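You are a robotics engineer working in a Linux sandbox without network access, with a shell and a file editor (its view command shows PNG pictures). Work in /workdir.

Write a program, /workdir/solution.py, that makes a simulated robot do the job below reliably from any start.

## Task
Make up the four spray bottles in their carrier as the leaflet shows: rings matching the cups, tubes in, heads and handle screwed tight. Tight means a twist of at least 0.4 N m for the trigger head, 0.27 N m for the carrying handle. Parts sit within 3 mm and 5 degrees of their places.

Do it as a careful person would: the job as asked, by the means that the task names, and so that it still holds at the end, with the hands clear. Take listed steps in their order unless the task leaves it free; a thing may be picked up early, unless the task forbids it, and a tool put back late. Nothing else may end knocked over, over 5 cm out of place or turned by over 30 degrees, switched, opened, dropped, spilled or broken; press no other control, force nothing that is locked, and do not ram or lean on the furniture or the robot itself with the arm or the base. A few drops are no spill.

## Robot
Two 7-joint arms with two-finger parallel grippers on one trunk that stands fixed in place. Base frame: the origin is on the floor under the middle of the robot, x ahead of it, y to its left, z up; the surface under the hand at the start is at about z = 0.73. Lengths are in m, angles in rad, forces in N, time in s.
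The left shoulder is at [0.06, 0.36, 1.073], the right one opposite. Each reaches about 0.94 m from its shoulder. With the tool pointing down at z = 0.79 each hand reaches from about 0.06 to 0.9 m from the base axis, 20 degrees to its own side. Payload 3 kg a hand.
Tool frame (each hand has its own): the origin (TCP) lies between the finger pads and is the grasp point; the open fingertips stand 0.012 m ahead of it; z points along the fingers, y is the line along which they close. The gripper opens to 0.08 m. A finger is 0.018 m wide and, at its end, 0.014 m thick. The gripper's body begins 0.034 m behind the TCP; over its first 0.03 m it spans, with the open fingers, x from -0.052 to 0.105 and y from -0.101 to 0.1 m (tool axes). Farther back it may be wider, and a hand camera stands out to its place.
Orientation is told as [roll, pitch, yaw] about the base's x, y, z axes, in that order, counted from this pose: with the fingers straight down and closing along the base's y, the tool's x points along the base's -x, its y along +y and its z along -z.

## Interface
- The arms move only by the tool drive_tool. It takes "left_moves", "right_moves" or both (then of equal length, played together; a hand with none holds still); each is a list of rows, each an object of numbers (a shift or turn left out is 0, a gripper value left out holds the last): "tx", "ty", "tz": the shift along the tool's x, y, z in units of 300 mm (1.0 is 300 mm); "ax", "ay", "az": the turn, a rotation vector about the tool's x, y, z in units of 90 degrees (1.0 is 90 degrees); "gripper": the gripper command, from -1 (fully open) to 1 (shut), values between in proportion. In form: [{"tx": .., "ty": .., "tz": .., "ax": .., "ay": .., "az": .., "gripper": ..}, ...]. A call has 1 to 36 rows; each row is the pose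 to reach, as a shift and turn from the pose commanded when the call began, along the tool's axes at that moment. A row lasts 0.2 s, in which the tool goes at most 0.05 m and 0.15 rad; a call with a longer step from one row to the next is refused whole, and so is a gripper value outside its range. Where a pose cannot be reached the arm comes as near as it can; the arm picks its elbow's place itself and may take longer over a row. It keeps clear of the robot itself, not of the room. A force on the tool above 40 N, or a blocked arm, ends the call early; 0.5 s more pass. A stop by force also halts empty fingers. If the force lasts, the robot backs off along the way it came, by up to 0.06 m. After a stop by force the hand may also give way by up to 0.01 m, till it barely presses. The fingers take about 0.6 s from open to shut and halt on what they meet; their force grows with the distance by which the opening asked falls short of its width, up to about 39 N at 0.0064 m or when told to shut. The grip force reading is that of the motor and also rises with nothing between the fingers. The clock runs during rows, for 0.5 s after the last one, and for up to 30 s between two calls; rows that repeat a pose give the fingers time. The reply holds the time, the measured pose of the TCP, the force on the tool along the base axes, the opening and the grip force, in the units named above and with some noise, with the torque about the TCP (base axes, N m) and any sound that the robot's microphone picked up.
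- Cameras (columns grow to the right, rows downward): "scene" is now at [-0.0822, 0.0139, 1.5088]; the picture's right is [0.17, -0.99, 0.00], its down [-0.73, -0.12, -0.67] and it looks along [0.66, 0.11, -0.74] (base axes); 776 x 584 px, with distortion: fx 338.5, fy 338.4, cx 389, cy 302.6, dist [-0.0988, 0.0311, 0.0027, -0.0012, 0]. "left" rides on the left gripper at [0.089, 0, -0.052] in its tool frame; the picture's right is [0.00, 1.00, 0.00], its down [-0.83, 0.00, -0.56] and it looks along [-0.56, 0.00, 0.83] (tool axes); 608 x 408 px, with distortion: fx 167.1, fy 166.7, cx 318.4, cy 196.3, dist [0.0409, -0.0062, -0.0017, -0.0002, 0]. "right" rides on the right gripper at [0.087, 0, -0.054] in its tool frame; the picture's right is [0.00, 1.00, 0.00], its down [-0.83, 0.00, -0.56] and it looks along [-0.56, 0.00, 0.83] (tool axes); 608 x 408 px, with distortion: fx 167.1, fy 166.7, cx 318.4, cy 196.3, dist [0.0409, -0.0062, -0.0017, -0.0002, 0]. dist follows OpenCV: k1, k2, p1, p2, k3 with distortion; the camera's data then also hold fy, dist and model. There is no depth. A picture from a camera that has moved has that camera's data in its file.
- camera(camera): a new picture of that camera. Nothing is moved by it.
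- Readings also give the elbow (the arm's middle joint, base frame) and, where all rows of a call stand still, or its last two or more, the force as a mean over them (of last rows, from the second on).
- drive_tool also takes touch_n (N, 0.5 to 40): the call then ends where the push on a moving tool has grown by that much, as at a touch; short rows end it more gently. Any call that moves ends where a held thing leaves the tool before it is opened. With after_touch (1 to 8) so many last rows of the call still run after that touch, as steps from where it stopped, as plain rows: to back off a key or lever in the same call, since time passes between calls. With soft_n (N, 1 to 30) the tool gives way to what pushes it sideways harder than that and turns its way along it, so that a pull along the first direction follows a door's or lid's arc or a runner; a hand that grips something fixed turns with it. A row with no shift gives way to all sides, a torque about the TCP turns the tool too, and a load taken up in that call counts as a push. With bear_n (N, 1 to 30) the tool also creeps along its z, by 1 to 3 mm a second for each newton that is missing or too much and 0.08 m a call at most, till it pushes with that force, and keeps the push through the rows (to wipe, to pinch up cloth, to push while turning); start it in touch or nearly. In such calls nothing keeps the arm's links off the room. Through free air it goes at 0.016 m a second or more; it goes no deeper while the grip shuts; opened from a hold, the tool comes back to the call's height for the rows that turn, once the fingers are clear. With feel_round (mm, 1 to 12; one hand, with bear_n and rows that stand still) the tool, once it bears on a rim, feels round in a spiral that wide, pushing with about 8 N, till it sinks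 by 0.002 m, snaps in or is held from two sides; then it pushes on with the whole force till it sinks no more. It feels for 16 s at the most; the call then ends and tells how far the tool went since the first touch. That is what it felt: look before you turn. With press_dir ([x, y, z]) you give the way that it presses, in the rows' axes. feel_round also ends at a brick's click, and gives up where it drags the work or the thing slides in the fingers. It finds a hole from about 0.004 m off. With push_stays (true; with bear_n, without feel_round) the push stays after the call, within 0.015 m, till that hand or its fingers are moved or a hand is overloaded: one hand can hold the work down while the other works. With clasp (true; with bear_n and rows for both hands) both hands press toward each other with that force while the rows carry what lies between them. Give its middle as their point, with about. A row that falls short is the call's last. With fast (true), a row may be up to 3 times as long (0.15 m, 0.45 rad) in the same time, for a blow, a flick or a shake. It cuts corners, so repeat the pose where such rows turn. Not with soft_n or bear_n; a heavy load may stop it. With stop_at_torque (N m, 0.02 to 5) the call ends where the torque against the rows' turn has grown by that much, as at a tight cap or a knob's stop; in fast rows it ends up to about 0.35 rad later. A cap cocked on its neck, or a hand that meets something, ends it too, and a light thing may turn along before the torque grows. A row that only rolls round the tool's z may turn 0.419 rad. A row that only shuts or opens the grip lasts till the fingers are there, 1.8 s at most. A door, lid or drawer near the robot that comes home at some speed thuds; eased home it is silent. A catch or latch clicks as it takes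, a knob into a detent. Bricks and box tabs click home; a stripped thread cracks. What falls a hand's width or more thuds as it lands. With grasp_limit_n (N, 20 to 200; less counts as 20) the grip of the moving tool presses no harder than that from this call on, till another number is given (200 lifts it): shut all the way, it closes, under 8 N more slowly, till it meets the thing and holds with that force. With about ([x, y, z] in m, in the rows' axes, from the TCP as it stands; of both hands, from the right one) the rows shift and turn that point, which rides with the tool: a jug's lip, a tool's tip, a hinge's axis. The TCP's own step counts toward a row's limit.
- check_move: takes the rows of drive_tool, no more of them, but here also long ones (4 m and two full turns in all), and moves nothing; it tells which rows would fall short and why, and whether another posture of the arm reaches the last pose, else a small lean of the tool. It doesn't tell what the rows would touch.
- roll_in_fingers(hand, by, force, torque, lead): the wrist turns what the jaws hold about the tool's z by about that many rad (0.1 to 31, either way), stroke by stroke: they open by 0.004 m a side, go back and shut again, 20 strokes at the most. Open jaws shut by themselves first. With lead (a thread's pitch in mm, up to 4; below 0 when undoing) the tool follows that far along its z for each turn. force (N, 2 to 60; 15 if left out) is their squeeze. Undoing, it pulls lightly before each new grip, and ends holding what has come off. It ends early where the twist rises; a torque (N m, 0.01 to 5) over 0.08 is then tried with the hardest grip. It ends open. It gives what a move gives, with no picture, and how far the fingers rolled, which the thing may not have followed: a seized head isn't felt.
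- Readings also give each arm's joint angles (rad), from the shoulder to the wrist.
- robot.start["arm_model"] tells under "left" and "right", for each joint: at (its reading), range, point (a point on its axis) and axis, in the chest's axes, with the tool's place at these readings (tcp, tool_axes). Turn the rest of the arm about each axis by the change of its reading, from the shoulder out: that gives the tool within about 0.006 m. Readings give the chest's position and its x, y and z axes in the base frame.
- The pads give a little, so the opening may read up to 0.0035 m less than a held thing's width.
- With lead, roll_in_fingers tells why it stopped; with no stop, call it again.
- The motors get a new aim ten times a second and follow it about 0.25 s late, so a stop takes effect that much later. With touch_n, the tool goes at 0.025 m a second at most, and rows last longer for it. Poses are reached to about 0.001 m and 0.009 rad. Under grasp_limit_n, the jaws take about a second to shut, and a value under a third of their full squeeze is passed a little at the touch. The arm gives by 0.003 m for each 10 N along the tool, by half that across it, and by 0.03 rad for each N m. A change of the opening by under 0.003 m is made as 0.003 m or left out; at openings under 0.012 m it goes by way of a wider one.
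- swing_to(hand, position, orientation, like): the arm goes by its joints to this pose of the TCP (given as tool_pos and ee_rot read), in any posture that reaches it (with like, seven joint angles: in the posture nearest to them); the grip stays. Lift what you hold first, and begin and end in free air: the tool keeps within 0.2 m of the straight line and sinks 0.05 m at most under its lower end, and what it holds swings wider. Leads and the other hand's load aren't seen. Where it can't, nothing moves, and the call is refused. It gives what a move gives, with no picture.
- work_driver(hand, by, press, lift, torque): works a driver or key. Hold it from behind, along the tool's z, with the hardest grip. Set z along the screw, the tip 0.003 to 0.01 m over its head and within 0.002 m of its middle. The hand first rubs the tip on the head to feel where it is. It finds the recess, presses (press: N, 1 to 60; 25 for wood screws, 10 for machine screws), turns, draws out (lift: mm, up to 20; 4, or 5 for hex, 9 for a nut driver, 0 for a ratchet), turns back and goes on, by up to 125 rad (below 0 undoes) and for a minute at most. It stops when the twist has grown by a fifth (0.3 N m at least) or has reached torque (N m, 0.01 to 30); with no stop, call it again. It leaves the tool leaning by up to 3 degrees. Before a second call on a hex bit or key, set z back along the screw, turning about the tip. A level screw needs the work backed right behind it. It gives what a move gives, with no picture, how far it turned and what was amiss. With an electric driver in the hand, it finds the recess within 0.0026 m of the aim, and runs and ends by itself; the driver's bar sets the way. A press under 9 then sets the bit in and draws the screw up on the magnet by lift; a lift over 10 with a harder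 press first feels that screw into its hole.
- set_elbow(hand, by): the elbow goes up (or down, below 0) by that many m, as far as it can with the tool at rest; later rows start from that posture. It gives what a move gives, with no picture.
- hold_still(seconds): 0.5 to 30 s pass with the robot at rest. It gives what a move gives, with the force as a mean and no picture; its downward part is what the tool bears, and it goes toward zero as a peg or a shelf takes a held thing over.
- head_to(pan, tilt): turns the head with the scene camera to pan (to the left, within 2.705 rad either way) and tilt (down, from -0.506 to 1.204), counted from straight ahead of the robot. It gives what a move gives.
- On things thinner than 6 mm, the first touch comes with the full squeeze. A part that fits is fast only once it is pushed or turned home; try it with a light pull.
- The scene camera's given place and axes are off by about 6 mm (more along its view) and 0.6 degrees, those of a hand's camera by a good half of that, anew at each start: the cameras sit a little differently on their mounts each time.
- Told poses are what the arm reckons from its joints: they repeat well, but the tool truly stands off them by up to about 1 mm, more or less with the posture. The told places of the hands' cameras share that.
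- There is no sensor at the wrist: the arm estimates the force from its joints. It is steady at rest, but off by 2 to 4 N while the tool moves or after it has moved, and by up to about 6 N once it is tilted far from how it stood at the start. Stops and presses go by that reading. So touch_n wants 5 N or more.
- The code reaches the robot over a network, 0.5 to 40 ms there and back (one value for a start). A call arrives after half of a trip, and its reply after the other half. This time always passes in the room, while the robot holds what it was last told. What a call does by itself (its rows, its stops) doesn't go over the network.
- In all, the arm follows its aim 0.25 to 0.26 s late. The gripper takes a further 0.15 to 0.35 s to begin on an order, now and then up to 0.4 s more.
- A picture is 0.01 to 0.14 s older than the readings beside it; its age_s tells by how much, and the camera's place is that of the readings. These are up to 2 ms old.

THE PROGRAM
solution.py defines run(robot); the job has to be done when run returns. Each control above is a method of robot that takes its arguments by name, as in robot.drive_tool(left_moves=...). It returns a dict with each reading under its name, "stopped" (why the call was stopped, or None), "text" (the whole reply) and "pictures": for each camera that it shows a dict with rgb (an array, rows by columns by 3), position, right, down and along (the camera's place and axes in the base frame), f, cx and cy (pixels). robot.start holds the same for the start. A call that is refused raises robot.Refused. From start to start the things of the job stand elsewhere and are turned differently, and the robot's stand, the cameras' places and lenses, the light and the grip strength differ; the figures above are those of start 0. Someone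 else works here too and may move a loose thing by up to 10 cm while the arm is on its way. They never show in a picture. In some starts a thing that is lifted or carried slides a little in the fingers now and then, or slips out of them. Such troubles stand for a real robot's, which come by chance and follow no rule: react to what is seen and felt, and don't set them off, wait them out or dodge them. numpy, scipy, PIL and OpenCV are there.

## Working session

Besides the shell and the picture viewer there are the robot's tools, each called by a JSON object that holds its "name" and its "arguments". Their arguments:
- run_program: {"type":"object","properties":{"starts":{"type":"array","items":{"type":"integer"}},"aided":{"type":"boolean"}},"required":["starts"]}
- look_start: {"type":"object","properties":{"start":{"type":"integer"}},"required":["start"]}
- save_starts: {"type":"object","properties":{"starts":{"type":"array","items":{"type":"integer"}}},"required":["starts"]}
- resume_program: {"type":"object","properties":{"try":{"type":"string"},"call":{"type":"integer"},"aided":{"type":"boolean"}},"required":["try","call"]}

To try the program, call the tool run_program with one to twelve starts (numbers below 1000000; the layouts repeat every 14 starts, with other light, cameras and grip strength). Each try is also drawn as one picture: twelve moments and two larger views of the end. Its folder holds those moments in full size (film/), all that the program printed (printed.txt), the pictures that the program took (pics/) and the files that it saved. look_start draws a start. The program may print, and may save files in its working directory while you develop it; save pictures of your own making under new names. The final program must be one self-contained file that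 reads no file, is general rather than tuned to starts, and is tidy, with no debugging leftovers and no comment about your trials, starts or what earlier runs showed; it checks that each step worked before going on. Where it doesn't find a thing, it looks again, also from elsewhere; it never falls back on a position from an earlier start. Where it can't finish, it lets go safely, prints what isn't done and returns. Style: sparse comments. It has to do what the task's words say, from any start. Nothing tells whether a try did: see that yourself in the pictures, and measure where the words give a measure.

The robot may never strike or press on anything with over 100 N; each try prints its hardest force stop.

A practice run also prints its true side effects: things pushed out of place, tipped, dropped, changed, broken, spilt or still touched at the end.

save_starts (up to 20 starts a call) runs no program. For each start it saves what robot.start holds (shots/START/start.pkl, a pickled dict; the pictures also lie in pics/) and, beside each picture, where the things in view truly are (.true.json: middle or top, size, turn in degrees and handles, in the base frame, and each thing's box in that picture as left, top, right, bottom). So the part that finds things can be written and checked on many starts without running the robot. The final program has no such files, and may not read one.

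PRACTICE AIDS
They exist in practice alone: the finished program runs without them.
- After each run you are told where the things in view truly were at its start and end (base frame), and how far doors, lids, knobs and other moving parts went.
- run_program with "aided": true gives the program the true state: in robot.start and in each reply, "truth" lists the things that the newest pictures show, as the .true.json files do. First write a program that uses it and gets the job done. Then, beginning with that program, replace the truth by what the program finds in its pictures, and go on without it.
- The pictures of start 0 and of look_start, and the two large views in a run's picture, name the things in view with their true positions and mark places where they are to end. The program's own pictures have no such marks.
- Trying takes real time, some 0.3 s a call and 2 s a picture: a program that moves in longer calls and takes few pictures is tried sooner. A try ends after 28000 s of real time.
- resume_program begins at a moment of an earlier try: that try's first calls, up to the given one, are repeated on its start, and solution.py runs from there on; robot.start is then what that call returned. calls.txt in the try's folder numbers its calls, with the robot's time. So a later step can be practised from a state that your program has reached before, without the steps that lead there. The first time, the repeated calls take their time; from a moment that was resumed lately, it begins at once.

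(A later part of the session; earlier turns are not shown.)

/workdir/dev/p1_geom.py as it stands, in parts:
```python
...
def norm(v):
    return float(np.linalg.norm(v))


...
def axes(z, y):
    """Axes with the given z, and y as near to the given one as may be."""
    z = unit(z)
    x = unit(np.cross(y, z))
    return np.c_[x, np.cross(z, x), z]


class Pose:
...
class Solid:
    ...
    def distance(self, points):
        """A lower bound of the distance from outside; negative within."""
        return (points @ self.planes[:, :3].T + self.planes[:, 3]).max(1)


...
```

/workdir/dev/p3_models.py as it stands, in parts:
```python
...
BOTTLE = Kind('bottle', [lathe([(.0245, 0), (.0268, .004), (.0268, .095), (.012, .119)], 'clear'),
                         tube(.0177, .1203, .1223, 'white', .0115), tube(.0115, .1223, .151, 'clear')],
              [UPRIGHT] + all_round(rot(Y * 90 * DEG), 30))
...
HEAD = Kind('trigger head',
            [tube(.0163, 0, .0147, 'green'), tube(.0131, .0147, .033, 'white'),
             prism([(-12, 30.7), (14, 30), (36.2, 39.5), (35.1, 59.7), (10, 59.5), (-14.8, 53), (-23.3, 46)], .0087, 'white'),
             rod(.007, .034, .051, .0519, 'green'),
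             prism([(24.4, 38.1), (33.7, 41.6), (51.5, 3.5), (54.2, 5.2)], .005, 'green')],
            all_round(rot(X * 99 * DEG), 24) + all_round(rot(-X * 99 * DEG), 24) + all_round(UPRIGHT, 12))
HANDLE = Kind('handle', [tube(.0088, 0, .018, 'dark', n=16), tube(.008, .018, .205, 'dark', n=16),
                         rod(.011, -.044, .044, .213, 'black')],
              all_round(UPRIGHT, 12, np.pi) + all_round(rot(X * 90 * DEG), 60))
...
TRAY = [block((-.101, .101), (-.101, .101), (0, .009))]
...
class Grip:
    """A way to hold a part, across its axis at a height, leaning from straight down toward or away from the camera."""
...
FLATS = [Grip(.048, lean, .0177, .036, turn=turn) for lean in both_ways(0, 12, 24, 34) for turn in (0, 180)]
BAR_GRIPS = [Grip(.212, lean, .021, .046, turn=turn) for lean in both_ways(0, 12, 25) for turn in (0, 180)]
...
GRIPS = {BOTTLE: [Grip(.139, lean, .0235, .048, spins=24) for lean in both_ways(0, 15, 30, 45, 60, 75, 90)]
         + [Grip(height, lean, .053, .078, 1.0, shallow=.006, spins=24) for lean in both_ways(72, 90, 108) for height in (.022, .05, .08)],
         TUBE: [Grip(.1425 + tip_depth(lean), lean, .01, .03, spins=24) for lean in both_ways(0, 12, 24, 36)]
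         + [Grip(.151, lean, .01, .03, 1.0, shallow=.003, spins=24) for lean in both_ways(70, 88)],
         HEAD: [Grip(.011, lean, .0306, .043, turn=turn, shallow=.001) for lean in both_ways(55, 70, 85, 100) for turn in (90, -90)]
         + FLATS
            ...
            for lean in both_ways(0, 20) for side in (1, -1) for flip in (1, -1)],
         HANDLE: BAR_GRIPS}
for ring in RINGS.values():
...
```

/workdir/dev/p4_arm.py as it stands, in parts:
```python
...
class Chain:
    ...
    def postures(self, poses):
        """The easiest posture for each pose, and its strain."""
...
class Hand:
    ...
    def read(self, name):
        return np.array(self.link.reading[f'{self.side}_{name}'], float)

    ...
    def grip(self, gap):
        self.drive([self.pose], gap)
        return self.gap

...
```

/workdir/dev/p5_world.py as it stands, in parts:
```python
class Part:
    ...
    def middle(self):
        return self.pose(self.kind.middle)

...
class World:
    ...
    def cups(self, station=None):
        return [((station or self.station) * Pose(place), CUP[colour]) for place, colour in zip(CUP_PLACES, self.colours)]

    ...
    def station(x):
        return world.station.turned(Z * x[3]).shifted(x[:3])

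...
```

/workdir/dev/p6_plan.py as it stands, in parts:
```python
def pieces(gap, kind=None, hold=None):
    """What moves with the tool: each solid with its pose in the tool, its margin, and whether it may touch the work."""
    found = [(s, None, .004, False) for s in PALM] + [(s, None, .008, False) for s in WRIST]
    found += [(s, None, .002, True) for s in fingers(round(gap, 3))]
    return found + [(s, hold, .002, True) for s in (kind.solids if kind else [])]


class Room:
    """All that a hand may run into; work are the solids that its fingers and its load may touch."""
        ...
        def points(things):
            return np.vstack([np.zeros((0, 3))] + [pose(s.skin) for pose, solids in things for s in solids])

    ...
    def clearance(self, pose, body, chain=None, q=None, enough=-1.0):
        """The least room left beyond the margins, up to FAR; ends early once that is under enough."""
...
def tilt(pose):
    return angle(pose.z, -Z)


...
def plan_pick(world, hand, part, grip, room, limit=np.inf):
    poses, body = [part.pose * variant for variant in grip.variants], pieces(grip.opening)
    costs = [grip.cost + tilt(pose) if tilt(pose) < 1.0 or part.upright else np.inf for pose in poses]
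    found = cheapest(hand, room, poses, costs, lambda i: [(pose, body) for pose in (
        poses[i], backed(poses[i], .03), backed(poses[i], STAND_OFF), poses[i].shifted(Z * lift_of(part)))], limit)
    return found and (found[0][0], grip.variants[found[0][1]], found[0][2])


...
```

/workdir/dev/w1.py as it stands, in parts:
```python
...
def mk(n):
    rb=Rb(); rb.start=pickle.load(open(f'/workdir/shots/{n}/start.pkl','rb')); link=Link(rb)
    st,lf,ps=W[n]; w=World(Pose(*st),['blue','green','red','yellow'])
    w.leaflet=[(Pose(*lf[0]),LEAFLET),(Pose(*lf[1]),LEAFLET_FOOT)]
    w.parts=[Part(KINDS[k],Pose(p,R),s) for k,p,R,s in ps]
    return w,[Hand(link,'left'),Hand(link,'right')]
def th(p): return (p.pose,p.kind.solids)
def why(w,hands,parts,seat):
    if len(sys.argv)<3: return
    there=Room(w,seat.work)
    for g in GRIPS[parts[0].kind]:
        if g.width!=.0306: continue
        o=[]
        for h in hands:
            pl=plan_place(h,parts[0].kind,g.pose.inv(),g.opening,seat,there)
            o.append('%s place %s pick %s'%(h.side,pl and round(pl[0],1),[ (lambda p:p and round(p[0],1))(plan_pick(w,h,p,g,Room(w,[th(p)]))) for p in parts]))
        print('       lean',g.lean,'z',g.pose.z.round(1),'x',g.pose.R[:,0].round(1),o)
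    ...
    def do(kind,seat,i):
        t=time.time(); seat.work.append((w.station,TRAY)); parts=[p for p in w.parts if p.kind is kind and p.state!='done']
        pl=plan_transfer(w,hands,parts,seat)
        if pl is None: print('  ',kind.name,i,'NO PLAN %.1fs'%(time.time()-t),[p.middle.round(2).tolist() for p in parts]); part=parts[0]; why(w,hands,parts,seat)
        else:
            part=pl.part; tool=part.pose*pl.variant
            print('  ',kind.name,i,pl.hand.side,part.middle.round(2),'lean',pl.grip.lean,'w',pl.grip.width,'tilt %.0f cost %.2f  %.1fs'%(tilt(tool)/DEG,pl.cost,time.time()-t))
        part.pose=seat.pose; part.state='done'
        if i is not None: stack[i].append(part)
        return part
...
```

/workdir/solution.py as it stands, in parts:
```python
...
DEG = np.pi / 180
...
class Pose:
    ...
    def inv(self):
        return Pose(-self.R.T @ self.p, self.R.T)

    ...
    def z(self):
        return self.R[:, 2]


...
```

```bash
cd /workdir/dev; cat > w2.py <<'E'
from w1 import *
def blame(room,pose,body,hand=None,q=None):
    out=[]
    for i,b in enumerate(body):
        c=room.clearance(pose,[b])
        if c<0.001:
            solid,place,margin,touches=b; P=(pose*place if place else pose); d=solid.distance(P.inv()(room.points)); d[~room.foreign&touches]=9
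            out.append((i,round(c,4),room.world.station.inv()(room.points[d.argmin()]).round(3).tolist() if d.min()-margin<c+1e-6 else 'ground/wall'))
    if q is not None:
        c=room.clearance(pose,[],hand.chain,q)
        if c<.001: out.append(('arm',round(c,4)))
    return out
if __name__=='__main__':
  for n in map(int,sys.argv[1].split(',')):
    w,hands=mk(n); w.parts=[p for p in w.parts if p.kind is HEAD]
    for p in w.parts:
        room=Room(w,[th(p)]); print(n,w.station.inv()(p.middle).round(3),'zaxis',p.pose.z.round(2))
        for g in GRIPS[HEAD]:
            pose=p.pose*g.pose
            if g.width==.0306 and tilt(pose)<1:
                o=[]
                for h in hands:
                    q,c=h.chain.postures([pose]); o.append((round(float(c[0]),1),blame(room,pose,[],h,q[0]) if np.isfinite(c[0]) else ''))
                print('    ',g.lean,int(tilt(pose)/DEG),o,blame(room,pose,pieces(g.opening)))
E
python3 w2.py 2,6 | sed 's/np.float64//g'
```

```text
2 [-0.051 -0.454  0.005] zaxis [-0.91 -0.39 -0.12]
     -100 7 [(inf, ''), (inf, '')] [(6, (-0.0006), 'ground/wall'), (8, (-0.0027), 'ground/wall')]
     -85 13 [(inf, ''), (1.0, [])] [(0, (-0.002), 'ground/wall'), (6, (-0.0017), 'ground/wall'), (8, (-0.0038), 'ground/wall')]
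     -70 27 [(inf, ''), (0.7, [])] [(0, (-0.012), 'ground/wall'), (4, (-0.0037), 'ground/wall'), (6, (-0.0029), 'ground/wall'), (8, (-0.0051), 'ground/wall')]
     -55 42 [(inf, ''), (0.4, [])] [(0, (-0.0191), 'ground/wall'), (4, (-0.0232), 'ground/wall'), (6, (-0.0033), 'ground/wall'), (8, (-0.0054), 'ground/wall')]
     55 42 [(inf, ''), (0.4, [])] [(0, (-0.0191), 'ground/wall'), (2, (-0.0187), 'ground/wall'), (4, (-0.0232), 'ground/wall'), (5, (-0.021), 'ground/wall'), (6, (-0.0054), 'ground/wall'), (8, (-0.0033), 'ground/wall')]
     70 27 [(inf, ''), (0.7, [])] [(0, (-0.012), 'ground/wall'), (4, (-0.0037), 'ground/wall'), (5, (-0.0121), 'ground/wall'), (6, (-0.0051), 'ground/wall'), (8, (-0.0029), 'ground/wall')]
     85 13 [(inf, ''), (0.7, [])] [(0, (-0.002), 'ground/wall'), (5, (0.0006), 'ground/wall'), (6, (-0.0038), 'ground/wall'), (8, (-0.0017), 'ground/wall')]
     100 7 [(inf, ''), (0.1, [])] [(6, (-0.0027), 'ground/wall'), (8, (-0.0006), 'ground/wall')]
2 [-0.043 -0.153  0.015] zaxis [-0.58 -0.81 -0.14]
     -100 1 [(0.1, []), (0.9, [])] [(0, (-0.0021), [0.076, -0.19, 0.06])]
     -85 13 [(0.1, []), (inf, '')] []
     -70 28 [(0.1, []), (1.0, [])] []
     -55 43 [(0.1, []), (0.6, [])] []
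     55 43 [(inf, ''), (0.6, [])] [(2, (-0.0184), 'ground/wall')]
     70 28 [(inf, ''), (0.9, [])] []
     85 13 [(0.8, []), (0.8, [])] []
     100 1 [(0.1, []), (0.1, [])] [(0, (-0.0021), [0.076, -0.19, 0.06])]
2 [-0.102 -0.317  0.014] zaxis [ 0.92  0.37 -0.14]
     -100 1 [(0.1, []), (0.8, [])] [(8, (-0.0008), [-0.115, -0.345, 0.008])]
     -85 13 [(0.1, []), (0.0, [])] [(8, (-0.0008), [-0.115, -0.345, 0.008])]
     -70 28 [(0.4, []), (0.0, [])] [(8, (-0.0008), [-0.115, -0.345, 0.008])]
     -55 43 [(inf, ''), (0.0, [])] [(8, (-0.0008), [-0.115, -0.345, 0.008])]
     55 43 [(inf, ''), (0.1, [])] [(2, (-0.0192), 'ground/wall'), (6, (-0.0008), [-0.115, -0.345, 0.008])]
     70 28 [(0.4, []), (0.1, [])] [(6, (-0.0008), [-0.115, -0.345, 0.008])]
     85 13 [(0.1, []), (0.2, [])] [(6, (-0.0008), [-0.115, -0.345, 0.008])]
     100 1 [(0.1, []), (1.1, [])] [(6, (-0.0008), [-0.115, -0.345, 0.008])]
2 [-0.134 -0.02   0.014] zaxis [-0.05 -1.   -0.02]
     -100 12 [(1.0, []), (0.6, [])] [(6, (-0.0009), [-0.09, -0.004, 0.009]), (8, (-0.0017), 'ground/wall')]
     -85 10 [(0.5, []), (inf, '')] [(6, (-0.0016), [-0.09, -0.011, 0.009]), (8, (-0.0013), 'ground/wall')]
     -70 22 [(0.1, []), (1.1, [])] [(0, (-0.0008), [-0.079, -0.035, 0.046]), (6, (-0.0019), [-0.09, -0.004, 0.009]), (8, (-0.0029), 'ground/wall')]
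     -55 36 [(0.1, []), (0.7, [])] [(0, (-0.0077), [-0.079, -0.038, 0.046]), (6, (-0.0033), [-0.09, -0.004, 0.009]), (7, (-0.0025), [-0.076, -0.031, 0.046]), (8, (-0.0036), 'ground/wall')]
     55 36 [(0.5, []), (0.8, [])] [(0, (-0.0077), [-0.079, -0.038, 0.046]), (2, (-0.0075), 'ground/wall'), (6, (-0.0036), 'ground/wall'), (8, (-0.0033), [-0.09, -0.004, 0.009]), (9, (-0.0025), [-0.076, -0.031, 0.046])]
     70 22 [(0.6, []), (0.9, [])] [(0, (-0.0008), [-0.079, -0.035, 0.046]), (6, (-0.0029), 'ground/wall'), (8, (-0.0019), [-0.09, -0.004, 0.009])]
     85 10 [(1.2, []), (0.7, [])] [(6, (-0.0013), 'ground/wall'), (8, (-0.0016), [-0.09, -0.011, 0.009])]
     100 12 [(1.2, []), (0.1, [])] [(6, (-0.0017), 'ground/wall'), (8, (-0.0009), [-0.09, -0.004, 0.009])]
6 [-0.183 -0.263  0.014] zaxis [ 0.98  0.13 -0.14]
     -100 2 [(0.1, []), (1.3, [])] []
     -85 12 [(0.1, []), (0.3, [])] []
     -70 27 [(0.1, []), (0.1, [])] []
     -55 42 [(0.2, []), (0.1, [])] []
     55 42 [(0.2, []), (0.2, [])] [(2, (-0.019), 'ground/wall'), (3, (0.0009), [-0.101, -0.226, 0.008])]
     70 27 [(0.2, []), (0.2, [])] []
     85 12 [(0.1, []), (0.4, [])] []
     100 2 [(0.1, []), (1.4, [])] []
6 [-0.078 -0.4    0.014] zaxis [ 0.98  0.09 -0.16]
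     -100 0 [(inf, ''), (0.7, [])] [(6, (-0.0039), [-0.106, -0.361, 0.008])]
     -85 14 [(inf, ''), (0.0, [])] [(6, (-0.0046), [-0.099, -0.355, 0.008])]
     -70 29 [(inf, ''), (0.0, [])] [(6, (-0.0054), [-0.1, -0.358, 0.008])]
     -55 44 [(inf, ''), (0.0, [])] [(1, (-0.004), [-0.025, -0.364, 0.023]), (6, (-0.0052), [-0.102, -0.362, 0.008])]
     55 44 [(inf, ''), (0.1, [])] [(2, (-0.0206), 'ground/wall'), (3, (-0.0081), [0.01, -0.377, 0.018]), (8, (-0.0052), [-0.102, -0.362, 0.008])]
     70 29 [(inf, ''), (0.1, [])] [(2, (-0.0105), [0.016, -0.371, 0.021]), (8, (-0.0054), [-0.1, -0.358, 0.008])]
     85 14 [(inf, ''), (0.1, [])] [(8, (-0.0046), [-0.099, -0.355, 0.008])]
     100 0 [(inf, ''), (0.8, [])] [(8, (-0.0039), [-0.106, -0.361, 0.008])]
6 [ 0.008 -0.345  0.014] zaxis [ 0.82 -0.55 -0.13]
     -100 3 [(inf, ''), (0.4, [])] [(0, (0.0001), [0.076, -0.247, 0.06]), (8, (-0.0039), [-0.01, -0.344, 0.008])]
     -85 12 [(inf, ''), (0.1, [])] [(0, (-0.0091), [0.076, -0.257, 0.06]), (6, (0.0004), 'ground/wall'), (8, (-0.0049), [-0.01, -0.344, 0.008])]
     -70 27 [(inf, ''), (0.1, [])] [(0, (-0.0178), [0.076, -0.272, 0.06]), (1, (-0.0041), [0.076, -0.349, 0.06]), (6, (-0.0009), 'ground/wall'), (8, (-0.0056), [-0.013, -0.346, 0.008])]
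     -55 42 [(inf, ''), (0.1, [])] [(0, (-0.0276), [0.076, -0.288, 0.06]), (1, (-0.0091), [0.076, -0.359, 0.037]), (4, (-0.0084), [0.085, -0.38, 0.06]), (6, (-0.0011), 'ground/wall'), (8, (-0.0054), [-0.016, -0.345, 0.008])]
     55 42 [(inf, ''), (0.2, [])] [(0, (-0.0276), [0.076, -0.288, 0.06]), (2, (-0.0198), 'ground/wall'), (3, (-0.0059), [0.076, -0.364, 0.06]), (4, (-0.0084), [0.085, -0.38, 0.06]), (6, (-0.0054), [-0.016, -0.345, 0.008]), (8, (-0.0011), 'ground/wall')]
     70 27 [(inf, ''), (0.2, [])] [(0, (-0.0178), [0.076, -0.272, 0.06]), (2, (-0.0128), [0.104, -0.385, 0.028]), (3, (-0.005), [0.085, -0.369, 0.06]), (6, (-0.0056), [-0.013, -0.346, 0.008]), (8, (-0.0009), 'ground/wall')]
     85 12 [(inf, ''), (0.1, [])] [(0, (-0.0091), [0.076, -0.257, 0.06]), (2, (-0.016), [0.092, -0.38, 0.06]), (3, (0.0004), [0.085, -0.369, 0.06]), (6, (-0.0049), [-0.01, -0.344, 0.008]), (8, (0.0004), 'ground/wall')]
     100 3 [(inf, ''), (0.4, [])] [(0, (0.0001), [0.076, -0.247, 0.06]), (6, (-0.0039), [-0.01, -0.344, 0.008])]
6 [ 0.024 -0.452  0.008] zaxis [ 0.74 -0.61 -0.27]
     -100 9 [(inf, ''), (0.3, [])] [(0, (-0.0064), [0.076, -0.39, 0.06])]
     -85 22 [(inf, ''), (0.1, [])] [(0, (-0.0105), [0.091, -0.39, 0.06])]
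     -70 36 [(inf, ''), (0.1, [])] [(0, (-0.016), [0.1, -0.39, 0.06]), (4, (-0.0229), 'ground/wall'), (5, (-0.0007), 'ground/wall')]
     -55 51 [(inf, ''), (0.1, [('arm', (0.0))])] [(0, (-0.0162), [0.1, -0.39, 0.06]), (4, (-0.0525), 'ground/wall'), (5, (-0.014), 'ground/wall')]
     55 51 [(inf, ''), (0.2, [('arm', (-0.0001))])] [(0, (-0.0162), [0.1, -0.39, 0.06]), (2, (-0.0251), 'ground/wall'), (3, (-0.0004), 'ground/wall'), (4, (-0.0525), 'ground/wall')]
     70 36 [(inf, ''), (0.2, [])] [(0, (-0.016), [0.1, -0.39, 0.06]), (4, (-0.0229), 'ground/wall')]
     85 22 [(inf, ''), (0.2, [])] [(0, (-0.0105), [0.091, -0.39, 0.06])]
     100 9 [(inf, ''), (0.3, [])] [(0, (-0.0064), [0.076, -0.39, 0.06])]
```

```bash
cd /workdir; cat runs/013_start1/printed.txt | cut -c1-220 | tail -45; echo; tail -30 runs/016_start1/printed.txt | cut -c1-200;  tail -30 runs/017_start1/printed.txt | cut -c1-200; cat runs/015_start1/calls.txt | cut -c1-200 | tail -12
```

```text
start r [0.5898 0.0052 0.9322] [  1.2  -0.7 -88.1] F [-0.6, 0.6, 29.7] T [-0.17, 0.33, 0.17] gap 0.0177 32.7
eased r [0.5891 0.0042 0.9321] [  1.3  -0.4 -88.4] F [1.8, 1.2, 14.0] T [0.13, 0.14, 0.09] gap 0.0177 33.2
eased r [0.5891 0.0038 0.9321] [  1.2  -0.4 -88.5] F [1.8, 1.1, 12.4] T [0.15, 0.16, 0.05] gap 0.0177 32.7
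a [('clear', [0.59, 0.003, 0.822], 38.0, 1), ('trigg', [0.589, 0.018, 0.915], -88.0, 1)]
back r [0.5896 0.0027 0.9321] [ 1.  -0.7 89.3] F [1.1, -1.1, 12.8] T [0.13, -0.01, 0.07] gap 0.0177 32.6
b [('clear', [0.59, 0.004, 0.822], -145.0, 0), ('trigg', [0.59, -0.011, 0.915], 89.0, 0)]
[-0.113, -0.487, 0.344, 2.457, 0.175, 1.155, 0.12]
<frozen runpy>:88: UserWarning: Gimbal lock detected. Setting third angle to zero since it is not possible to uniquely determine all angles.
swung l [0.4998 0.15   1.0501] [ 30.6  90.  150.3] F [3.1, 0.0, -0.9] T [-0.04, 0.19, -0.51] gap 0.0603 0.1
[0.187, -0.19, -0.019, 2.733, 2.164, 1.199, 0.487] 196.8
[0.284, 0.595, 0.028, 2.356, 2.393, 1.417, 0.117]
at l [0.5858 0.0039 0.8398] [-37.1  89.9  82.6] F [2.4, -0.1, -0.7] T [-0.08, 0.25, -0.49] gap 0.0752 0.0
[0.337, 0.668, 0.082, 2.178, 2.461, 1.304, 0.143]
gripped l [0.5875 0.0054 0.8407] [-26.6  89.9  93.4] F [3.4, 1.7, 1.1] T [-0.1, 0.44, -0.43] gap 0.0529 32.7
 r [0.589  0.0027 0.9321] [ 1.1 -0.6 89.5] F [-0.7, -1.6, 12.4] T [0.01, -0.15, 0.09] gap 0.0177 33.0
c [('clear', [0.588, 0.004, 0.822], -145.0, 0), ('trigg', [0.589, -0.011, 0.915], 89.0, 0)]
0 yaw 87.9 TR [-0.14, 0.1, 0.29] TL [-0.08, 0.31, -0.68] F [0.8, -1.9, 12.5] 0.0177 0.932 []
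1 yaw 86.2 TR [0.12, 0.07, 0.43] TL [-0.1, 0.4, -0.73] F [-1.4, -2.5, 12.3] 0.0177 0.9321 []
2 yaw 84.2 TR [-0.02, -0.1, 0.39] TL [-0.08, 0.32, -0.9] F [0.2, -3.0, 11.8] 0.0177 0.9319 []
    [('clear', [0.588, 0.004, 0.822], -146.0, 0), ('trigg', [0.587, -0.011, 0.915], 85.0, 0)]
3 yaw 82.5 TR [-0.18, -0.12, 0.54] TL [-0.19, 0.48, -1.0] F [-1.7, -4.0, 12.2] 0.0177 0.932 []
4 yaw 80.5 TR [0.13, -0.2, 0.8] TL [-0.22, 0.38, -1.23] F [-3.4, -3.3, 11.4] 0.0177 0.932 []
5 yaw 78.7 TR [0.03, -0.29, 0.67] TL [-0.22, 0.37, -1.27] F [-2.0, -3.1, 11.6] 0.0177 0.932 []
    [('clear', [0.588, 0.004, 0.822], -146.0, 1), ('trigg', [0.586, -0.011, 0.915], 80.0, 1)]
6 yaw 76.9 TR [0.0, -0.07, 0.75] TL [-0.14, 0.42, -1.28] F [-2.3, -2.0, 11.5] 0.0177 0.932 []
7 yaw 74.8 TR [0.09, -0.08, 0.58] TL [-0.16, 0.39, -1.15] F [-2.2, -2.1, 11.6] 0.0177 0.9322 []
8 yaw 72.8 TR [0.28, -0.18, 0.72] TL [-0.09, 0.38, -1.36] F [-1.3, -3.6, 11.1] 0.0177 0.9322 []
    [('clear', [0.587, 0.005, 0.822], -150.0, 1), ('trigg', [0.584, -0.01, 0.915], 74.0, 1)]
9 yaw 70.9 TR [0.1, -0.12, 0.87] TL [-0.04, 0.38, -1.36] F [-1.0, -3.1, 11.8] 0.0177 0.9322 []
10 yaw 69.0 TR [-0.03, -0.07, 0.86] TL [-0.07, 0.34, -1.35] F [-1.7, -3.4, 11.4] 0.0179 0.9322 []
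11 yaw 67.2 TR [-0.03, -0.07, 0.97] TL [-0.08, 0.38, -1.39] F [-2.3, -3.1, 12.5] 0.0182 0.9322 []
    [('clear', [0.587, 0.005, 0.822], -151.0, 1), ('trigg', [0.583, -0.01, 0.915], 70.0, 1)]
12 yaw 63.0 TR [0.01, -0.04, 0.94] TL [-0.06, 0.4, -1.52] F [-1.9, -2.4, 12.6] 0.0186 0.9321 []
13 yaw 59.4 TR [0.12, 0.06, 1.13] TL [-0.05, 0.38, -1.6] F [-0.7, -3.7, 12.4] 0.0191 0.9321 []
14 yaw 55.6 TR [-0.24, -0.07, 1.07] TL [-0.05, 0.33, -1.61] F [-0.4, -2.2, 12.6] 0.02 0.932 []
    [('clear', [0.587, 0.005, 0.822], -153.0, 1), ('trigg', [0.581, -0.009, 0.915], 64.0, 1)]
15 yaw 51.7 TR [0.0, 0.1, 1.18] TL [-0.08, 0.29, -1.71] F [-0.9, -2.4, 12.3] 0.0207 0.9319 []
16 yaw 47.9 TR [-0.13, -0.13, 1.33] TL [-0.09, 0.35, -1.75] F [-1.7, -2.2, 10.7] 0.0214 0.9319 []
17 yaw 44.0 TR [0.0, 0.03, 1.4] TL [-0.11, 0.31, -1.86] F [-1.1, -2.2, 10.8] 0.0221 0.9319 []
    [('clear', [0.586, 0.004, 0.822], -154.0, 1), ('trigg', [0.58, -0.009, 0.915], 58.0, 1)]
18 yaw 40.4 TR [0.03, -0.02, 1.55] TL [-0.05, 0.34, -2.02] F [-1.7, -1.4, 11.4] 0.0228 0.9318 []
19 yaw 36.4 TR [-0.11, 0.01, 1.76] TL [-0.01, 0.33, -2.27] F [-2.2, -1.0, 11.4] 0.0235 0.9317 []
20 yaw 32.8 TR [0.01, 0.02, 1.6] TL [0.01, 0.29, -2.25] F [-1.8, -0.9, 11.0] 0.0242 0.9317 []
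    [('clear', [0.586, 0.004, 0.822], -154.0, 1), ('trigg', [0.578, -0.008, 0.915], 52.0, 1)]
21 yaw 28.9 TR [-0.01, -0.13, 1.85] TL [0.01, 0.25, -2.28] F [-1.2, -1.0, 10.6] 0.0248 0.9316 []

3 l [0.6389 0.0526 1.011 ] [  0.8  -0.3 -90.7] F [-2.0, -2.4, 8.8] T [0.22, 0.68, -0.05] gap 0.0 26.0
move left err [ 0.0024  0.0019 -0.0042] 0.007 None
4 l [0.6393 0.0559 1.0109] [0.1 0.1 0.2] F [-1.3, 0.6, 7.8] T [0.07, 0.17, 0.03] gap 0.0 23.2
4 l [0.6392 0.0559 1.0106] [  0.2  -0.2 -89.8] F [2.7, 3.7, 8.8] T [-0.07, 0.43, -0.02] gap 0.0 23.2
5 l [0.638  0.0554 1.0102] [ 0.   0.1 -0.1] F [-5.1, 1.9, 8.1] T [0.11, 0.09, -0.06] gap 0.0 25.3
5 l [0.6402 0.0565 1.0102] [  0.3  -0.1 -90. ] F [0.7, 2.9, 5.5] T [0.06, -0.03, -0.11] gap 0.0 25.8
move left err [-0.0011 -0.0004 -0.006 ] 0.009 None
6 l [0.6389 0.0533 1.0097] [ 0.3 -0.3 -0.1] F [-1.6, -2.5, 6.5] T [0.04, 0.13, -0.04] gap 0.0 25.5
6 l [0.6386 0.0537 1.0104] [  0.3   0.2 -90.4] F [-6.1, 1.4, 11.8] T [0.16, -0.02, -0.12] gap 0.0 25.7
move left err [ 0.0005  0.0021 -0.0061] 0.011 None
7 l [0.64   0.0548 1.0094] [-0.2 -0.5 -0.5] F [0.6, -0.3, 7.5] T [0.15, 0.18, 0.13] gap 0.0 25.8
7 l [0.6388 0.0539 1.009 ] [  0.3   0.  -90.4] F [-1.7, -2.4, 8.3] T [0.12, 0.18, -0.01] gap 0.0 25.4
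move left err [ 0.0001  0.0018 -0.0054] 0.009 None
8 l [0.639  0.0557 1.0088] [ 0.1  0.2 -0.1] F [-2.1, 2.3, 5.9] T [0.06, 0.27, -0.03] gap 0.0 25.7
8 l [0.6395 0.055  1.0087] [  0.   -0.3 -90. ] F [1.0, -1.4, 6.6] T [0.3, -0.15, 0.04] gap 0.0 24.9
move left err [-0.0003  0.0005 -0.0058] 0.001 None
 l [0.643  0.056  1.0176] [-1.   0.1 93.1] F [5.9, 0.2, 12.2] T [0.04, -0.27, -0.1] gap 0.0 23.6
 l [0.6427 0.0559 1.0176] [-1.1  0.4 91.4] F [5.1, 1.4, 12.1] T [-0.19, -0.29, -0.08] gap 0.0 24.0
 l [0.6425 0.0557 1.0176] [-1.1  0.2 89.5] F [6.1, 0.4, 10.4] T [-0.03, -0.24, 0.02] gap 0.0 23.9
 l [0.6423 0.0553 1.0176] [-1.1  0.1 87.5] F [6.7, -0.5, 13.1] T [0.02, -0.22, 0.03] gap 0.0 23.6
 l [0.6427 0.0558 1.0174] [-1.1 -0.1 85.6] F [5.6, 0.2, 11.2] T [0.07, -0.37, 0.06] gap 0.0 23.7
 l [0.6424 0.0552 1.0174] [-1.2  0.3 83.2] F [6.5, -2.0, 13.2] T [0.09, -0.3, -0.01] gap 0.0 23.8
 l [0.6429 0.0555 1.0172] [-1.1 -0.2 81.2] F [6.4, -1.2, 11.7] T [0.13, -0.31, 0.02] gap 0.0 23.6
 l [0.6425 0.0558 1.0173] [-1.3  0.  79.3] F [6.9, -1.3, 11.3] T [0.08, -0.28, 0.0] gap 0.0 24.3
 l [0.6424 0.0553 1.0174] [-1.3  0.  77.3] F [8.3, -1.1, 10.6] T [0.08, -0.08, 0.0] gap 0.0 22.9
 l [0.643  0.0557 1.017 ] [-1.3 -0.1 75.4] F [7.9, -1.8, 10.2] T [0.07, -0.08, 0.02] gap 0.0 23.7
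 l [0.6425 0.0551 1.017 ] [-1.4 -0.1 73.5] F [8.1, -2.2, 11.8] T [0.11, -0.02, 0.04] gap 0.0 23.7
 l [0.6429 0.0553 1.0169] [-1.4 -0.1 71.4] F [7.7, -1.2, 9.8] T [-0.02, -0.05, -0.07] gap 0.0 23.2
 l [0.6424 0.0552 1.017 ] [-1.5 -0.1 69.5] F [7.9, -1.3, 10.9] T [0.0, -0.03, -0.01] gap 0.0 23.9
[]
start 30.3 [0.6394, 0.0548, 0.9865] [-0.1  0.1 90.3] [3.3, -0.5, 8.3] 0.0209 []
still 31.8 [0.6393, 0.0549, 0.9865] [-0.1  0.1 90.3] [3.1, -1.8, 8.6] 0.0209 []
turn 34.5 [0.6394, 0.0562, 0.986] [ -0.1   0.2 -89.8] [1.7, 1.9, 5.0] 0.0209 []
still 36.1 [0.6394, 0.0561, 0.986] [ -0.1   0.2 -89.8] [1.8, 2.0, 4.9] 0.0209 []
open 37.6 [0.6395, 0.0562, 0.986] [ -0.1   0.2 -89.8] [1.3, -1.1, -2.7] 0.0499 []
still 39.1 [0.6395, 0.0562, 0.986] [ -0.1   0.2 -89.8] [1.1, -0.8, -2.8] 0.0499 []
lift 40.0 [0.638, 0.0552, 1.0138] [ -0.1   0.1 -89.8] [1.1, -2.0, -1.5] 0.0499 []
still 41.6 [0.638, 0.0552, 1.0133] [ -0.1   0.2 -89.8] [0.8, -1.7, -1.6] 0.0499 []
lift 42.3 [0.6383, 0.0559, 1.0451] [ -0.1   0.2 -89.8] [-0.1, -1.0, -2.8] 0.0499 []
still 43.9 [0.6381, 0.0556, 1.0453] [ -0.1   0.2 -89.8] [-0.6, -1.3, -2.3] 0.0499 []
back 46.0 [0.6384, 0.0558, 1.0456] [-0.1  0.1 90.4] [0.6, -0.2, -0.6] 0.0499 []
still 47.6 [0.6385, 0.0554, 1.0457] [-0.1  0.1 89.9] [0.4, -0.8, 0.1] 0.0499 []
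sink 48.3 [0.638, 0.0553, 1.0135] [-0.2  0.1 89.9] [-0.6, -2.0, -0.3] 0.0499 []
still 49.8 [0.6381, 0.0555, 1.0134] [-0.1  0.1 89.9] [0.0, -1.8, -1.2] 0.0499 []
lift 51.5 [0.6386, 0.055, 1.2137] [-0.1  0.1 89.9] [0.5, 0.0, -2.3] 0.0499 []
still 53.0 [0.6384, 0.055, 1.2136] [-0.1  0.1 89.9] [0.1, -0.1, -1.7] 0.0499 []
side 55.0 [0.6376, 0.3558, 1.215] [-0.2  0.3 89.8] [1.2, -0.5, -2.9] 0.0499 []
still 56.5 [0.6377, 0.3554, 1.2145] [-0.1  0.1 89.9] [1.5, 0.4, -3.1] 0.0499 []
dict_keys(['stopped', 'text', 't', 'left_tool_pos', 'left_ee_rot', 'left_ft_force', 'left_mean force', 'left_torque', 'left_finger_gap', 'left_grip_force', 'left_joint angles', 'left_elbow', 'right_to
{'stopped': None, 'text': 'left hand would fall short: row 3 (row 3: the arm is stretched; short by 0.166 m and 1.134 rad; no clear posture reaches the last pose from here)', 'left hand would fall sho
86 89.8 s drive_tool
87 89.8 s camera
88 90.7 s drive_tool
89 91.4 s drive_tool
90 93.0 s drive_tool
91 93.7 s drive_tool
92 94.8 s drive_tool
93 96.1 s drive_tool
94 97.8 s drive_tool
95 98.7 s drive_tool
96 99.4 s drive_tool
97 99.4 s camera
```

```bash
cd /workdir/dev; python3 - <<'E'
s=open('p3_models.py').read()
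old=s[s.index("         HEAD: [Grip(.011"):s.index("         HANDLE: BAR_GRIPS}")]
s=s.replace(old,"""         HEAD: [Grip(.011, lean, .0306, .043, cost, turn, shallow) for lean in both_ways(55, 70, 85, 100) for turn in (90, -90)
                for shallow, cost in ((.001, 0), (.005, .25), (.0075, 1.0))] + FLATS,
""")
s+="""
# Grips that do for shifting a part, though not for fitting it.
MAKESHIFT = {HEAD: [Grip(0, lean, .059, .076, cost, shallow=shallow, pose=Pose([.001, 0, .0295], axes(side * Y, flip * Z)))
                    for lean in both_ways(0, 18, 36) for side in (1, -1) for flip in (1, -1) for shallow, cost in ((.005, .5), (.009, 1.2))]}
"""
open('p3_models.py','w').write(s)
s=open('w1.py').read()
s=s.replace("seat.work.append((w.station,TRAY));","seat.work+=[(w.station,TRAY)]+([cups[i]] if i is not None else []);")
s=s.replace("""    if len(sys.argv)<3: return
""","""    for p in parts:
        r=Room(w,[th(p)]); k=[(round(float(x[0]),1),g.width) for g in GRIPS[p.kind]+MAKESHIFT.get(p.kind,[]) for h in hands for x in [plan_pick(w,h,p,g,r)] if x]
        print('         picks',len(k),sorted(k)[:3])
    if len(sys.argv)<3: return
""")
s=s.replace("'w',pl.grip.width,","'w',pl.grip.width,pl.grip.cost,")
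open('w1.py','w').write(s)
E
(python3 w1.py 0,2,3,5 > /tmp/a.txt 2>&1 &  python3 w1.py 6,8,10,12,13 > /tmp/b.txt 2>&1; wait); cat /tmp/a.txt /tmp/b.txt | grep -v " ring . [lr]" | grep -v "bottle . .*lean 0" | grep -v "tube . .*lean 0"
```

```text
== layout 0 [0.6393 0.0546 0.741 ]
   bottle 2 NO PLAN 0.4s [[0.87, 0.32, 0.76]]
         picks 4 [(1.3, 0.053), (1.4, 0.053), (1.8, 0.053)]
   dip tube 0 right [ 0.73 -0.14  0.82] lean -12 w 0.01 0.0 tilt 12 cost 0.39  0.9s
   trigger head 0 left [ 0.42 -0.2   0.75] lean -70 w 0.0306 0 tilt 29 cost 1.75  2.6s
   trigger head 1 right [ 0.54 -0.27  0.76] lean 85 w 0.0306 0 tilt 13 cost 1.87  2.6s
   trigger head 2 right [ 0.44 -0.09  0.76] lean 85 w 0.0306 0 tilt 15 cost 1.81  2.2s
   trigger head 3 right [ 0.52 -0.09  0.76] lean -85 w 0.0306 0.25 tilt 13 cost 2.01  1.1s
   handle None left [0.69 0.44 0.85] lean 0 w 0.021 0.0 tilt 0 cost 0.03  0.1s
== layout 2 [0.5896 0.0541 0.741 ]
   bottle 2 NO PLAN 0.4s [[0.83, 0.43, 0.76]]
         picks 0 []
   trigger head 0 left [ 0.55 -0.1   0.76] lean -70 w 0.0306 0 tilt 28 cost 1.91  3.5s
   trigger head 1 right [ 0.49 -0.26  0.76] lean 85 w 0.0306 1.0 tilt 13 cost 2.94  1.9s
   trigger head 2 NO PLAN 0.7s [[0.54, -0.4, 0.75], [0.46, 0.03, 0.76]]
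         picks 6 [(0.9, 0.0306), (1.5, 0.0306), (2.2, 0.059)]
         picks 6 [(1.8, 0.059), (1.9, 0.059), (2.1, 0.059)]
   trigger head 3 NO PLAN 0.5s [[0.46, 0.03, 0.76]]
         picks 6 [(1.8, 0.059), (1.9, 0.059), (2.1, 0.059)]
   handle None left [0.64 0.44 0.85] lean 0 w 0.021 0.0 tilt 0 cost 0.03  0.1s
== layout 3 [ 0.7407 -0.0444  0.741 ]
   bottle 0 left [0.82 0.1  0.82] lean -15 w 0.0235 0.0 tilt 15 cost 0.55  0.7s
   bottle 3 left [0.76 0.28 0.82] lean -15 w 0.0235 0.0 tilt 15 cost 0.78  0.7s
   bottle 2 left [0.91 0.24 0.81] lean 30 w 0.0235 0.0 tilt 30 cost 1.80  0.6s
   dip tube 0 right [ 0.83 -0.24  0.82] lean -24 w 0.01 0.0 tilt 24 cost 0.80  1.1s
   dip tube 1 right [ 0.83 -0.3   0.82] lean -12 w 0.01 0.0 tilt 12 cost 0.40  0.6s
   trigger head 0 left [ 0.55 -0.09  0.76] lean -55 w 0.0306 0 tilt 43 cost 2.40  3.0s
   trigger head 1 right [ 0.54 -0.43  0.76] lean 85 w 0.0306 0.25 tilt 14 cost 2.12  1.7s
   trigger head 2 right [ 0.66 -0.45  0.76] lean 85 w 0.0306 0 tilt 13 cost 2.38  1.4s
   trigger head 3 NO PLAN 0.2s [[0.75, -0.33, 0.76]]
         picks 0 []
   handle None left [0.79 0.34 0.85] lean -12 w 0.021 0.0 tilt 12 cost 0.43  0.7s
== layout 5 [0.6897 0.0061 0.741 ]
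   bottle 1 left [0.84 0.3  0.81] lean -15 w 0.0235 0.0 tilt 15 cost 0.53  1.2s
   dip tube 0 right [ 0.78 -0.19  0.82] lean -12 w 0.01 0.0 tilt 12 cost 0.40  0.8s
   trigger head 0 left [ 0.46 -0.26  0.75] lean 70 w 0.0306 0.25 tilt 13 cost 1.87  2.9s
   trigger head 1 right [ 0.6  -0.28  0.75] lean 85 w 0.0306 0.25 tilt 12 cost 1.96  2.9s
   trigger head 2 left [ 0.53 -0.01  0.75] lean 85 w 0.0306 0 tilt 12 cost 2.38  2.8s
   trigger head 3 right [ 0.63 -0.38  0.75] lean 85 w 0.0306 0.25 tilt 12 cost 2.61  1.8s
   handle None left [0.74 0.39 0.85] lean 0 w 0.021 0.0 tilt 0 cost 0.04  0.1s
== layout 6 [0.591  0.0553 0.741 ]
   bottle 3 left [0.68 0.38 0.82] lean -15 w 0.0235 0.0 tilt 15 cost 0.83  0.8s
   bottle 2 left [0.52 0.6  0.76] lean 75 w 0.0235 0.0 tilt 15 cost 1.57  0.9s
   trigger head 0 left [ 0.41 -0.21  0.75] lean -85 w 0.0306 0 tilt 13 cost 1.84  2.7s
   trigger head 1 right [ 0.51 -0.35  0.76] lean 85 w 0.0306 1.0 tilt 14 cost 2.91  1.0s
   trigger head 2 NO PLAN 0.5s [[0.6, -0.29, 0.76], [0.61, -0.4, 0.75]]
         picks 4 [(1.2, 0.0306), (1.3, 0.0306), (1.9, 0.0306)]
         picks 3 [(2.0, 0.0306), (2.0, 0.059), (2.1, 0.0306)]
   trigger head 3 NO PLAN 0.2s [[0.61, -0.4, 0.75]]
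         picks 3 [(2.0, 0.0306), (2.0, 0.059), (2.1, 0.0306)]
   handle None left [0.64 0.44 0.85] lean 0 w 0.021 0.0 tilt 0 cost 0.03  0.1s
== layout 8 [0.4898 0.0043 0.741 ]
   bottle 2 left [0.71 0.49 0.76] lean 90 w 0.0235 0.0 tilt 0 cost 1.48  0.4s
   trigger head 0 left [ 0.43 -0.27  0.76] lean -85 w 0.0306 0 tilt 13 cost 1.82  3.4s
   trigger head 1 right [ 0.44 -0.18  0.76] lean 85 w 0.0306 0.25 tilt 15 cost 3.03  3.1s
   trigger head 2 left [ 0.31 -0.36  0.76] lean 85 w 0.0306 0 tilt 14 cost 2.18  2.4s
   trigger head 3 NO PLAN 0.2s [[0.48, -0.45, 0.74]]
         picks 5 [(1.9, 0.0306), (2.5, 0.059), (2.6, 0.059)]
   handle None left [0.54 0.39 0.85] lean 0 w 0.021 0.0 tilt 0 cost 0.03  0.1s
== layout 10 [ 0.6394 -0.0444  0.741 ]
   bottle 3 left [0.79 0.34 0.81] lean 15 w 0.0235 0.0 tilt 15 cost 0.62  0.5s
   bottle 2 left [0.6  0.5  0.76] lean 90 w 0.0235 0.0 tilt 0 cost 1.55  0.9s
   trigger head 0 right [ 0.43 -0.1   0.76] lean -55 w 0.0306 0 tilt 43 cost 2.19  3.2s
   trigger head 1 right [ 0.48 -0.19  0.76] lean -85 w 0.0306 0 tilt 14 cost 2.06  1.8s
   trigger head 2 NO PLAN 0.6s [[0.55, -0.35, 0.76], [0.58, -0.5, 0.75]]
         picks 7 [(2.1, 0.0306), (2.1, 0.0306), (2.1, 0.059)]
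         picks 1 [(2.3, 0.059)]
   trigger head 3 NO PLAN 0.2s [[0.58, -0.5, 0.75]]
         picks 1 [(2.3, 0.059)]
   handle None left [0.69 0.34 0.85] lean 0 w 0.021 0.0 tilt 0 cost 0.04  0.1s
== layout 12 [ 0.5896 -0.0941  0.741 ]
   bottle 3 left [0.37 0.43 0.76] lean 60 w 0.0235 0.0 tilt 30 cost 1.60  0.6s
   bottle 2 NO PLAN 0.9s [[0.8, 0.18, 0.76]]
         picks 10 [(1.1, 0.053), (1.2, 0.053), (1.2, 0.053)]
   trigger head 0 left [ 0.4  -0.16  0.75] lean 85 w 0.0306 0 tilt 13 cost 1.99  3.4s
   trigger head 1 right [ 0.55 -0.49  0.75] lean 70 w 0.0306 0.25 tilt 28 cost 2.28  3.4s
   trigger head 2 right [ 0.4  -0.3   0.75] lean 70 w 0.0306 0 tilt 29 cost 2.26  2.8s
   trigger head 3 NO PLAN 0.3s [[0.57, -0.28, 0.76]]
         picks 0 []
   handle None left [0.64 0.29 0.85] lean 0 w 0.021 0.0 tilt 0 cost 0.04  0.1s
== layout 13 [0.7403 0.005  0.741 ]
   bottle 1 left [0.82 0.17 0.82] lean -15 w 0.0235 0.0 tilt 15 cost 0.89  1.6s
   bottle 0 left [0.7  0.38 0.82] lean -15 w 0.0235 0.0 tilt 15 cost 0.59  0.8s
   bottle 2 left [0.62 0.55 0.76] lean 90 w 0.0235 0.0 tilt 0 cost 1.41  0.9s
   dip tube 0 right [ 0.83 -0.19  0.82] lean -24 w 0.01 0.0 tilt 24 cost 0.87  1.3s
   dip tube 1 right [ 0.83 -0.25  0.82] lean -12 w 0.01 0.0 tilt 12 cost 0.40  0.6s
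   trigger head 0 left [0.54 0.03 0.76] lean -70 w 0.0306 0 tilt 28 cost 2.67  3.1s
   trigger head 1 right [ 0.54 -0.38  0.75] lean -55 w 0.0306 0.25 tilt 42 cost 2.32  2.1s
   trigger head 2 left [ 0.53 -0.28  0.76] lean 85 w 0.0306 0.25 tilt 36 cost 2.57  1.7s
   trigger head 3 NO PLAN 0.2s [[0.71, -0.14, 0.76]]
         picks 0 []
   handle None left [0.79 0.39 0.85] lean 0 w 0.021 0.0 tilt 0 cost 0.28  0.3s
```

```bash
cd /workdir/dev; cat > w3.py <<'E'
from w2 import *
for n,kind,at in ((2,BOTTLE,(.83,.43)),(3,HEAD,(.75,-.33)),(12,HEAD,(.57,-.28)),(13,HEAD,(.71,-.14))):
    w,hands=mk(n); p=min([p for p in w.parts if p.kind is kind],key=lambda p:norm(p.middle[:2]-at)); w.parts=[p]
    room=Room(w,[th(p)]); print(n,w.station.inv()(p.middle).round(3),'zaxis',p.pose.z.round(2),'x',p.pose.R[:,0].round(2),'leaflet',w.station.inv()(w.leaflet[0][0].p),w.leaflet[0][0].R[:,1].round(2))
    k=0
    for g in GRIPS[kind]+MAKESHIFT.get(kind,[]):
        pose=min([p.pose*v for v in g.variants],key=tilt)
        if tilt(pose)<(.6 if kind is BOTTLE else .35) and g.cost in (0,1,.5,.25)[(kind is HEAD)*2:] and (g.lean>=0 or kind is BOTTLE):
            o=[]
            for h in hands:
                q,c=h.chain.postures([pose]); o.append((round(float(c[0]),1),blame(room,pose,[],h,q[0]) if np.isfinite(c[0]) else ''))
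            print('    ',g.width,g.lean,int(tilt(pose)/DEG),o,blame(room,pose,pieces(g.opening)))
E
python3 w3.py | sed 's/np.float64//g' | cut -c1-260
```

```text
2 [0.239 0.371 0.016] zaxis [ 1.   -0.03  0.01] x [ 0.01  0.   -1.  ] leaflet [ 0.1676  0.0561 -0.011 ] [0.08 1.   0.  ]
     0.0235 -90 0 [(inf, ''), (inf, '')] []
     0.0235 -75 14 [(inf, ''), (inf, '')] []
     0.0235 -60 29 [(inf, ''), (inf, '')] []
     0.0235 60 29 [(inf, ''), (inf, '')] []
     0.0235 75 14 [(inf, ''), (inf, '')] []
     0.0235 90 0 [(inf, ''), (inf, '')] []
     0.053 -108 18 [(0.6, []), (inf, '')] []
     0.053 -108 18 [(0.4, []), (inf, '')] []
     0.053 -108 18 [(0.3, []), (inf, '')] []
     0.053 -90 0 [(0.0, []), (inf, '')] []
     0.053 -90 0 [(0.0, []), (inf, '')] []
     0.053 -90 0 [(0.3, []), (inf, '')] []
     0.053 -72 17 [(0.5, []), (inf, '')] []
     0.053 -72 17 [(inf, ''), (inf, '')] []
     0.053 -72 17 [(inf, ''), (inf, '')] []
     0.053 72 17 [(0.6, []), (inf, '')] []
     0.053 72 17 [(inf, ''), (inf, '')] []
     0.053 72 17 [(inf, ''), (inf, '')] []
     0.053 90 0 [(0.2, []), (inf, '')] []
     0.053 90 0 [(0.2, []), (inf, '')] []
     0.053 90 0 [(0.4, []), (inf, '')] []
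     0.053 108 18 [(1.0, []), (inf, '')] []
     0.053 108 18 [(0.8, []), (inf, '')] []
     0.053 108 18 [(0.5, []), (inf, '')] []
3 [ 0.013 -0.288  0.014] zaxis [ 0.56 -0.82 -0.14] x [-0.83 -0.56  0.  ] leaflet [ 0.1968 -0.0174 -0.011 ] [0.11 0.99 0.  ]
     0.0306 85 13 [(inf, ''), (0.1, [])] [(0, (-0.0122), [0.076, -0.247, 0.06]), (2, (-0.012), [0.085, -0.353, 0.06])]
     0.0306 100 1 [(inf, ''), (0.1, [])] [(0, (-0.0092), [0.076, -0.206, 0.06])]
     0.059 0 8 [(inf, ''), (inf, '')] [(0, (-0.0225), [0.076, -0.349, 0.06]), (6, (-0.001), 'ground/wall'), (7, (0.0006), [0.076, -0.334, 0.045])]
     0.059 0 8 [(inf, ''), (0.0, [])] [(0, (-0.0225), [0.076, -0.349, 0.06]), (1, (-0.0031), [0.076, -0.272, 0.06]), (8, (-0.001), 'ground/wall'), (9, (0.0006), [0.076, -0.334, 0.045])]
     0.059 18 19 [(inf, ''), (inf, '')] [(0, (-0.0129), [0.076, -0.364, 0.052]), (6, (-0.0034), 'ground/wall')]
     0.059 18 19 [(inf, ''), (0.4, [])] [(0, (-0.0242), [0.085, -0.338, 0.06]), (1, (-0.0161), [0.076, -0.257, 0.06]), (8, (-0.0034), 'ground/wall'), (9, (-0.0023), [0.076, -0.318, 0.037])]
12 [-0.017 -0.189  0.015] zaxis [ 0.91  0.37 -0.17] x [ 0.38 -0.92  0.05] leaflet [ 0.1579 -0.0421 -0.011 ] [0.07 1.   0.  ]
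     0.0306 85 15 [(inf, ''), (0.2, [])] [(0, (-0.0055), [-0.054, -0.08, 0.046]), (6, (0.0005), [-0.02, -0.215, 0.008])]
     0.0306 100 3 [(inf, ''), (0.6, [])] [(0, (-0.0002), [-0.07, -0.079, 0.046])]
     0.059 0 10 [(inf, ''), (0.1, [])] [(6, (-0.0034), 'ground/wall')]
     0.059 0 10 [(inf, ''), (0.1, [])] [(8, (-0.0034), 'ground/wall')]
     0.059 18 17 [(inf, ''), (0.1, [])] [(0, (-0.0116), [0.076, -0.17, 0.06]), (6, (-0.005), 'ground/wall')]
13 [-0.031 -0.145  0.015] zaxis [ 0.97 -0.22 -0.15] x [-0.22 -0.98  0.  ] leaflet [ 0.1781 -0.042  -0.011 ] [0.17 0.99 0.  ]
     0.0306 85 13 [(inf, ''), (0.1, [])] [(2, (-0.0021), [0.076, -0.17, 0.06]), (8, (-0.0021), [-0.034, -0.097, 0.009]), (9, (-0.001), [-0.038, -0.081, 0.046])]
     0.0306 100 1 [(inf, ''), (0.1, [])] [(8, (-0.001), [-0.049, -0.097, 0.009]), (9, (-0.0039), [-0.042, -0.083, 0.046])]
     0.059 0 8 [(inf, ''), (inf, '')] [(0, (-0.0038), [0.076, -0.17, 0.06]), (6, (-0.0009), 'ground/wall')]
     0.059 0 8 [(inf, ''), (0.0, [])] [(0, (-0.0038), [0.076, -0.17, 0.06]), (8, (-0.0009), 'ground/wall')]
     0.059 18 19 [(inf, ''), (0.2, [])] [(0, (-0.0039), [0.076, -0.17, 0.06]), (6, (-0.0033), 'ground/wall')]
     0.059 18 19 [(inf, ''), (0.1, [])] [(1, (-0.0029), [-0.023, -0.065, 0.046]), (8, (-0.0033), 'ground/wall')]
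```

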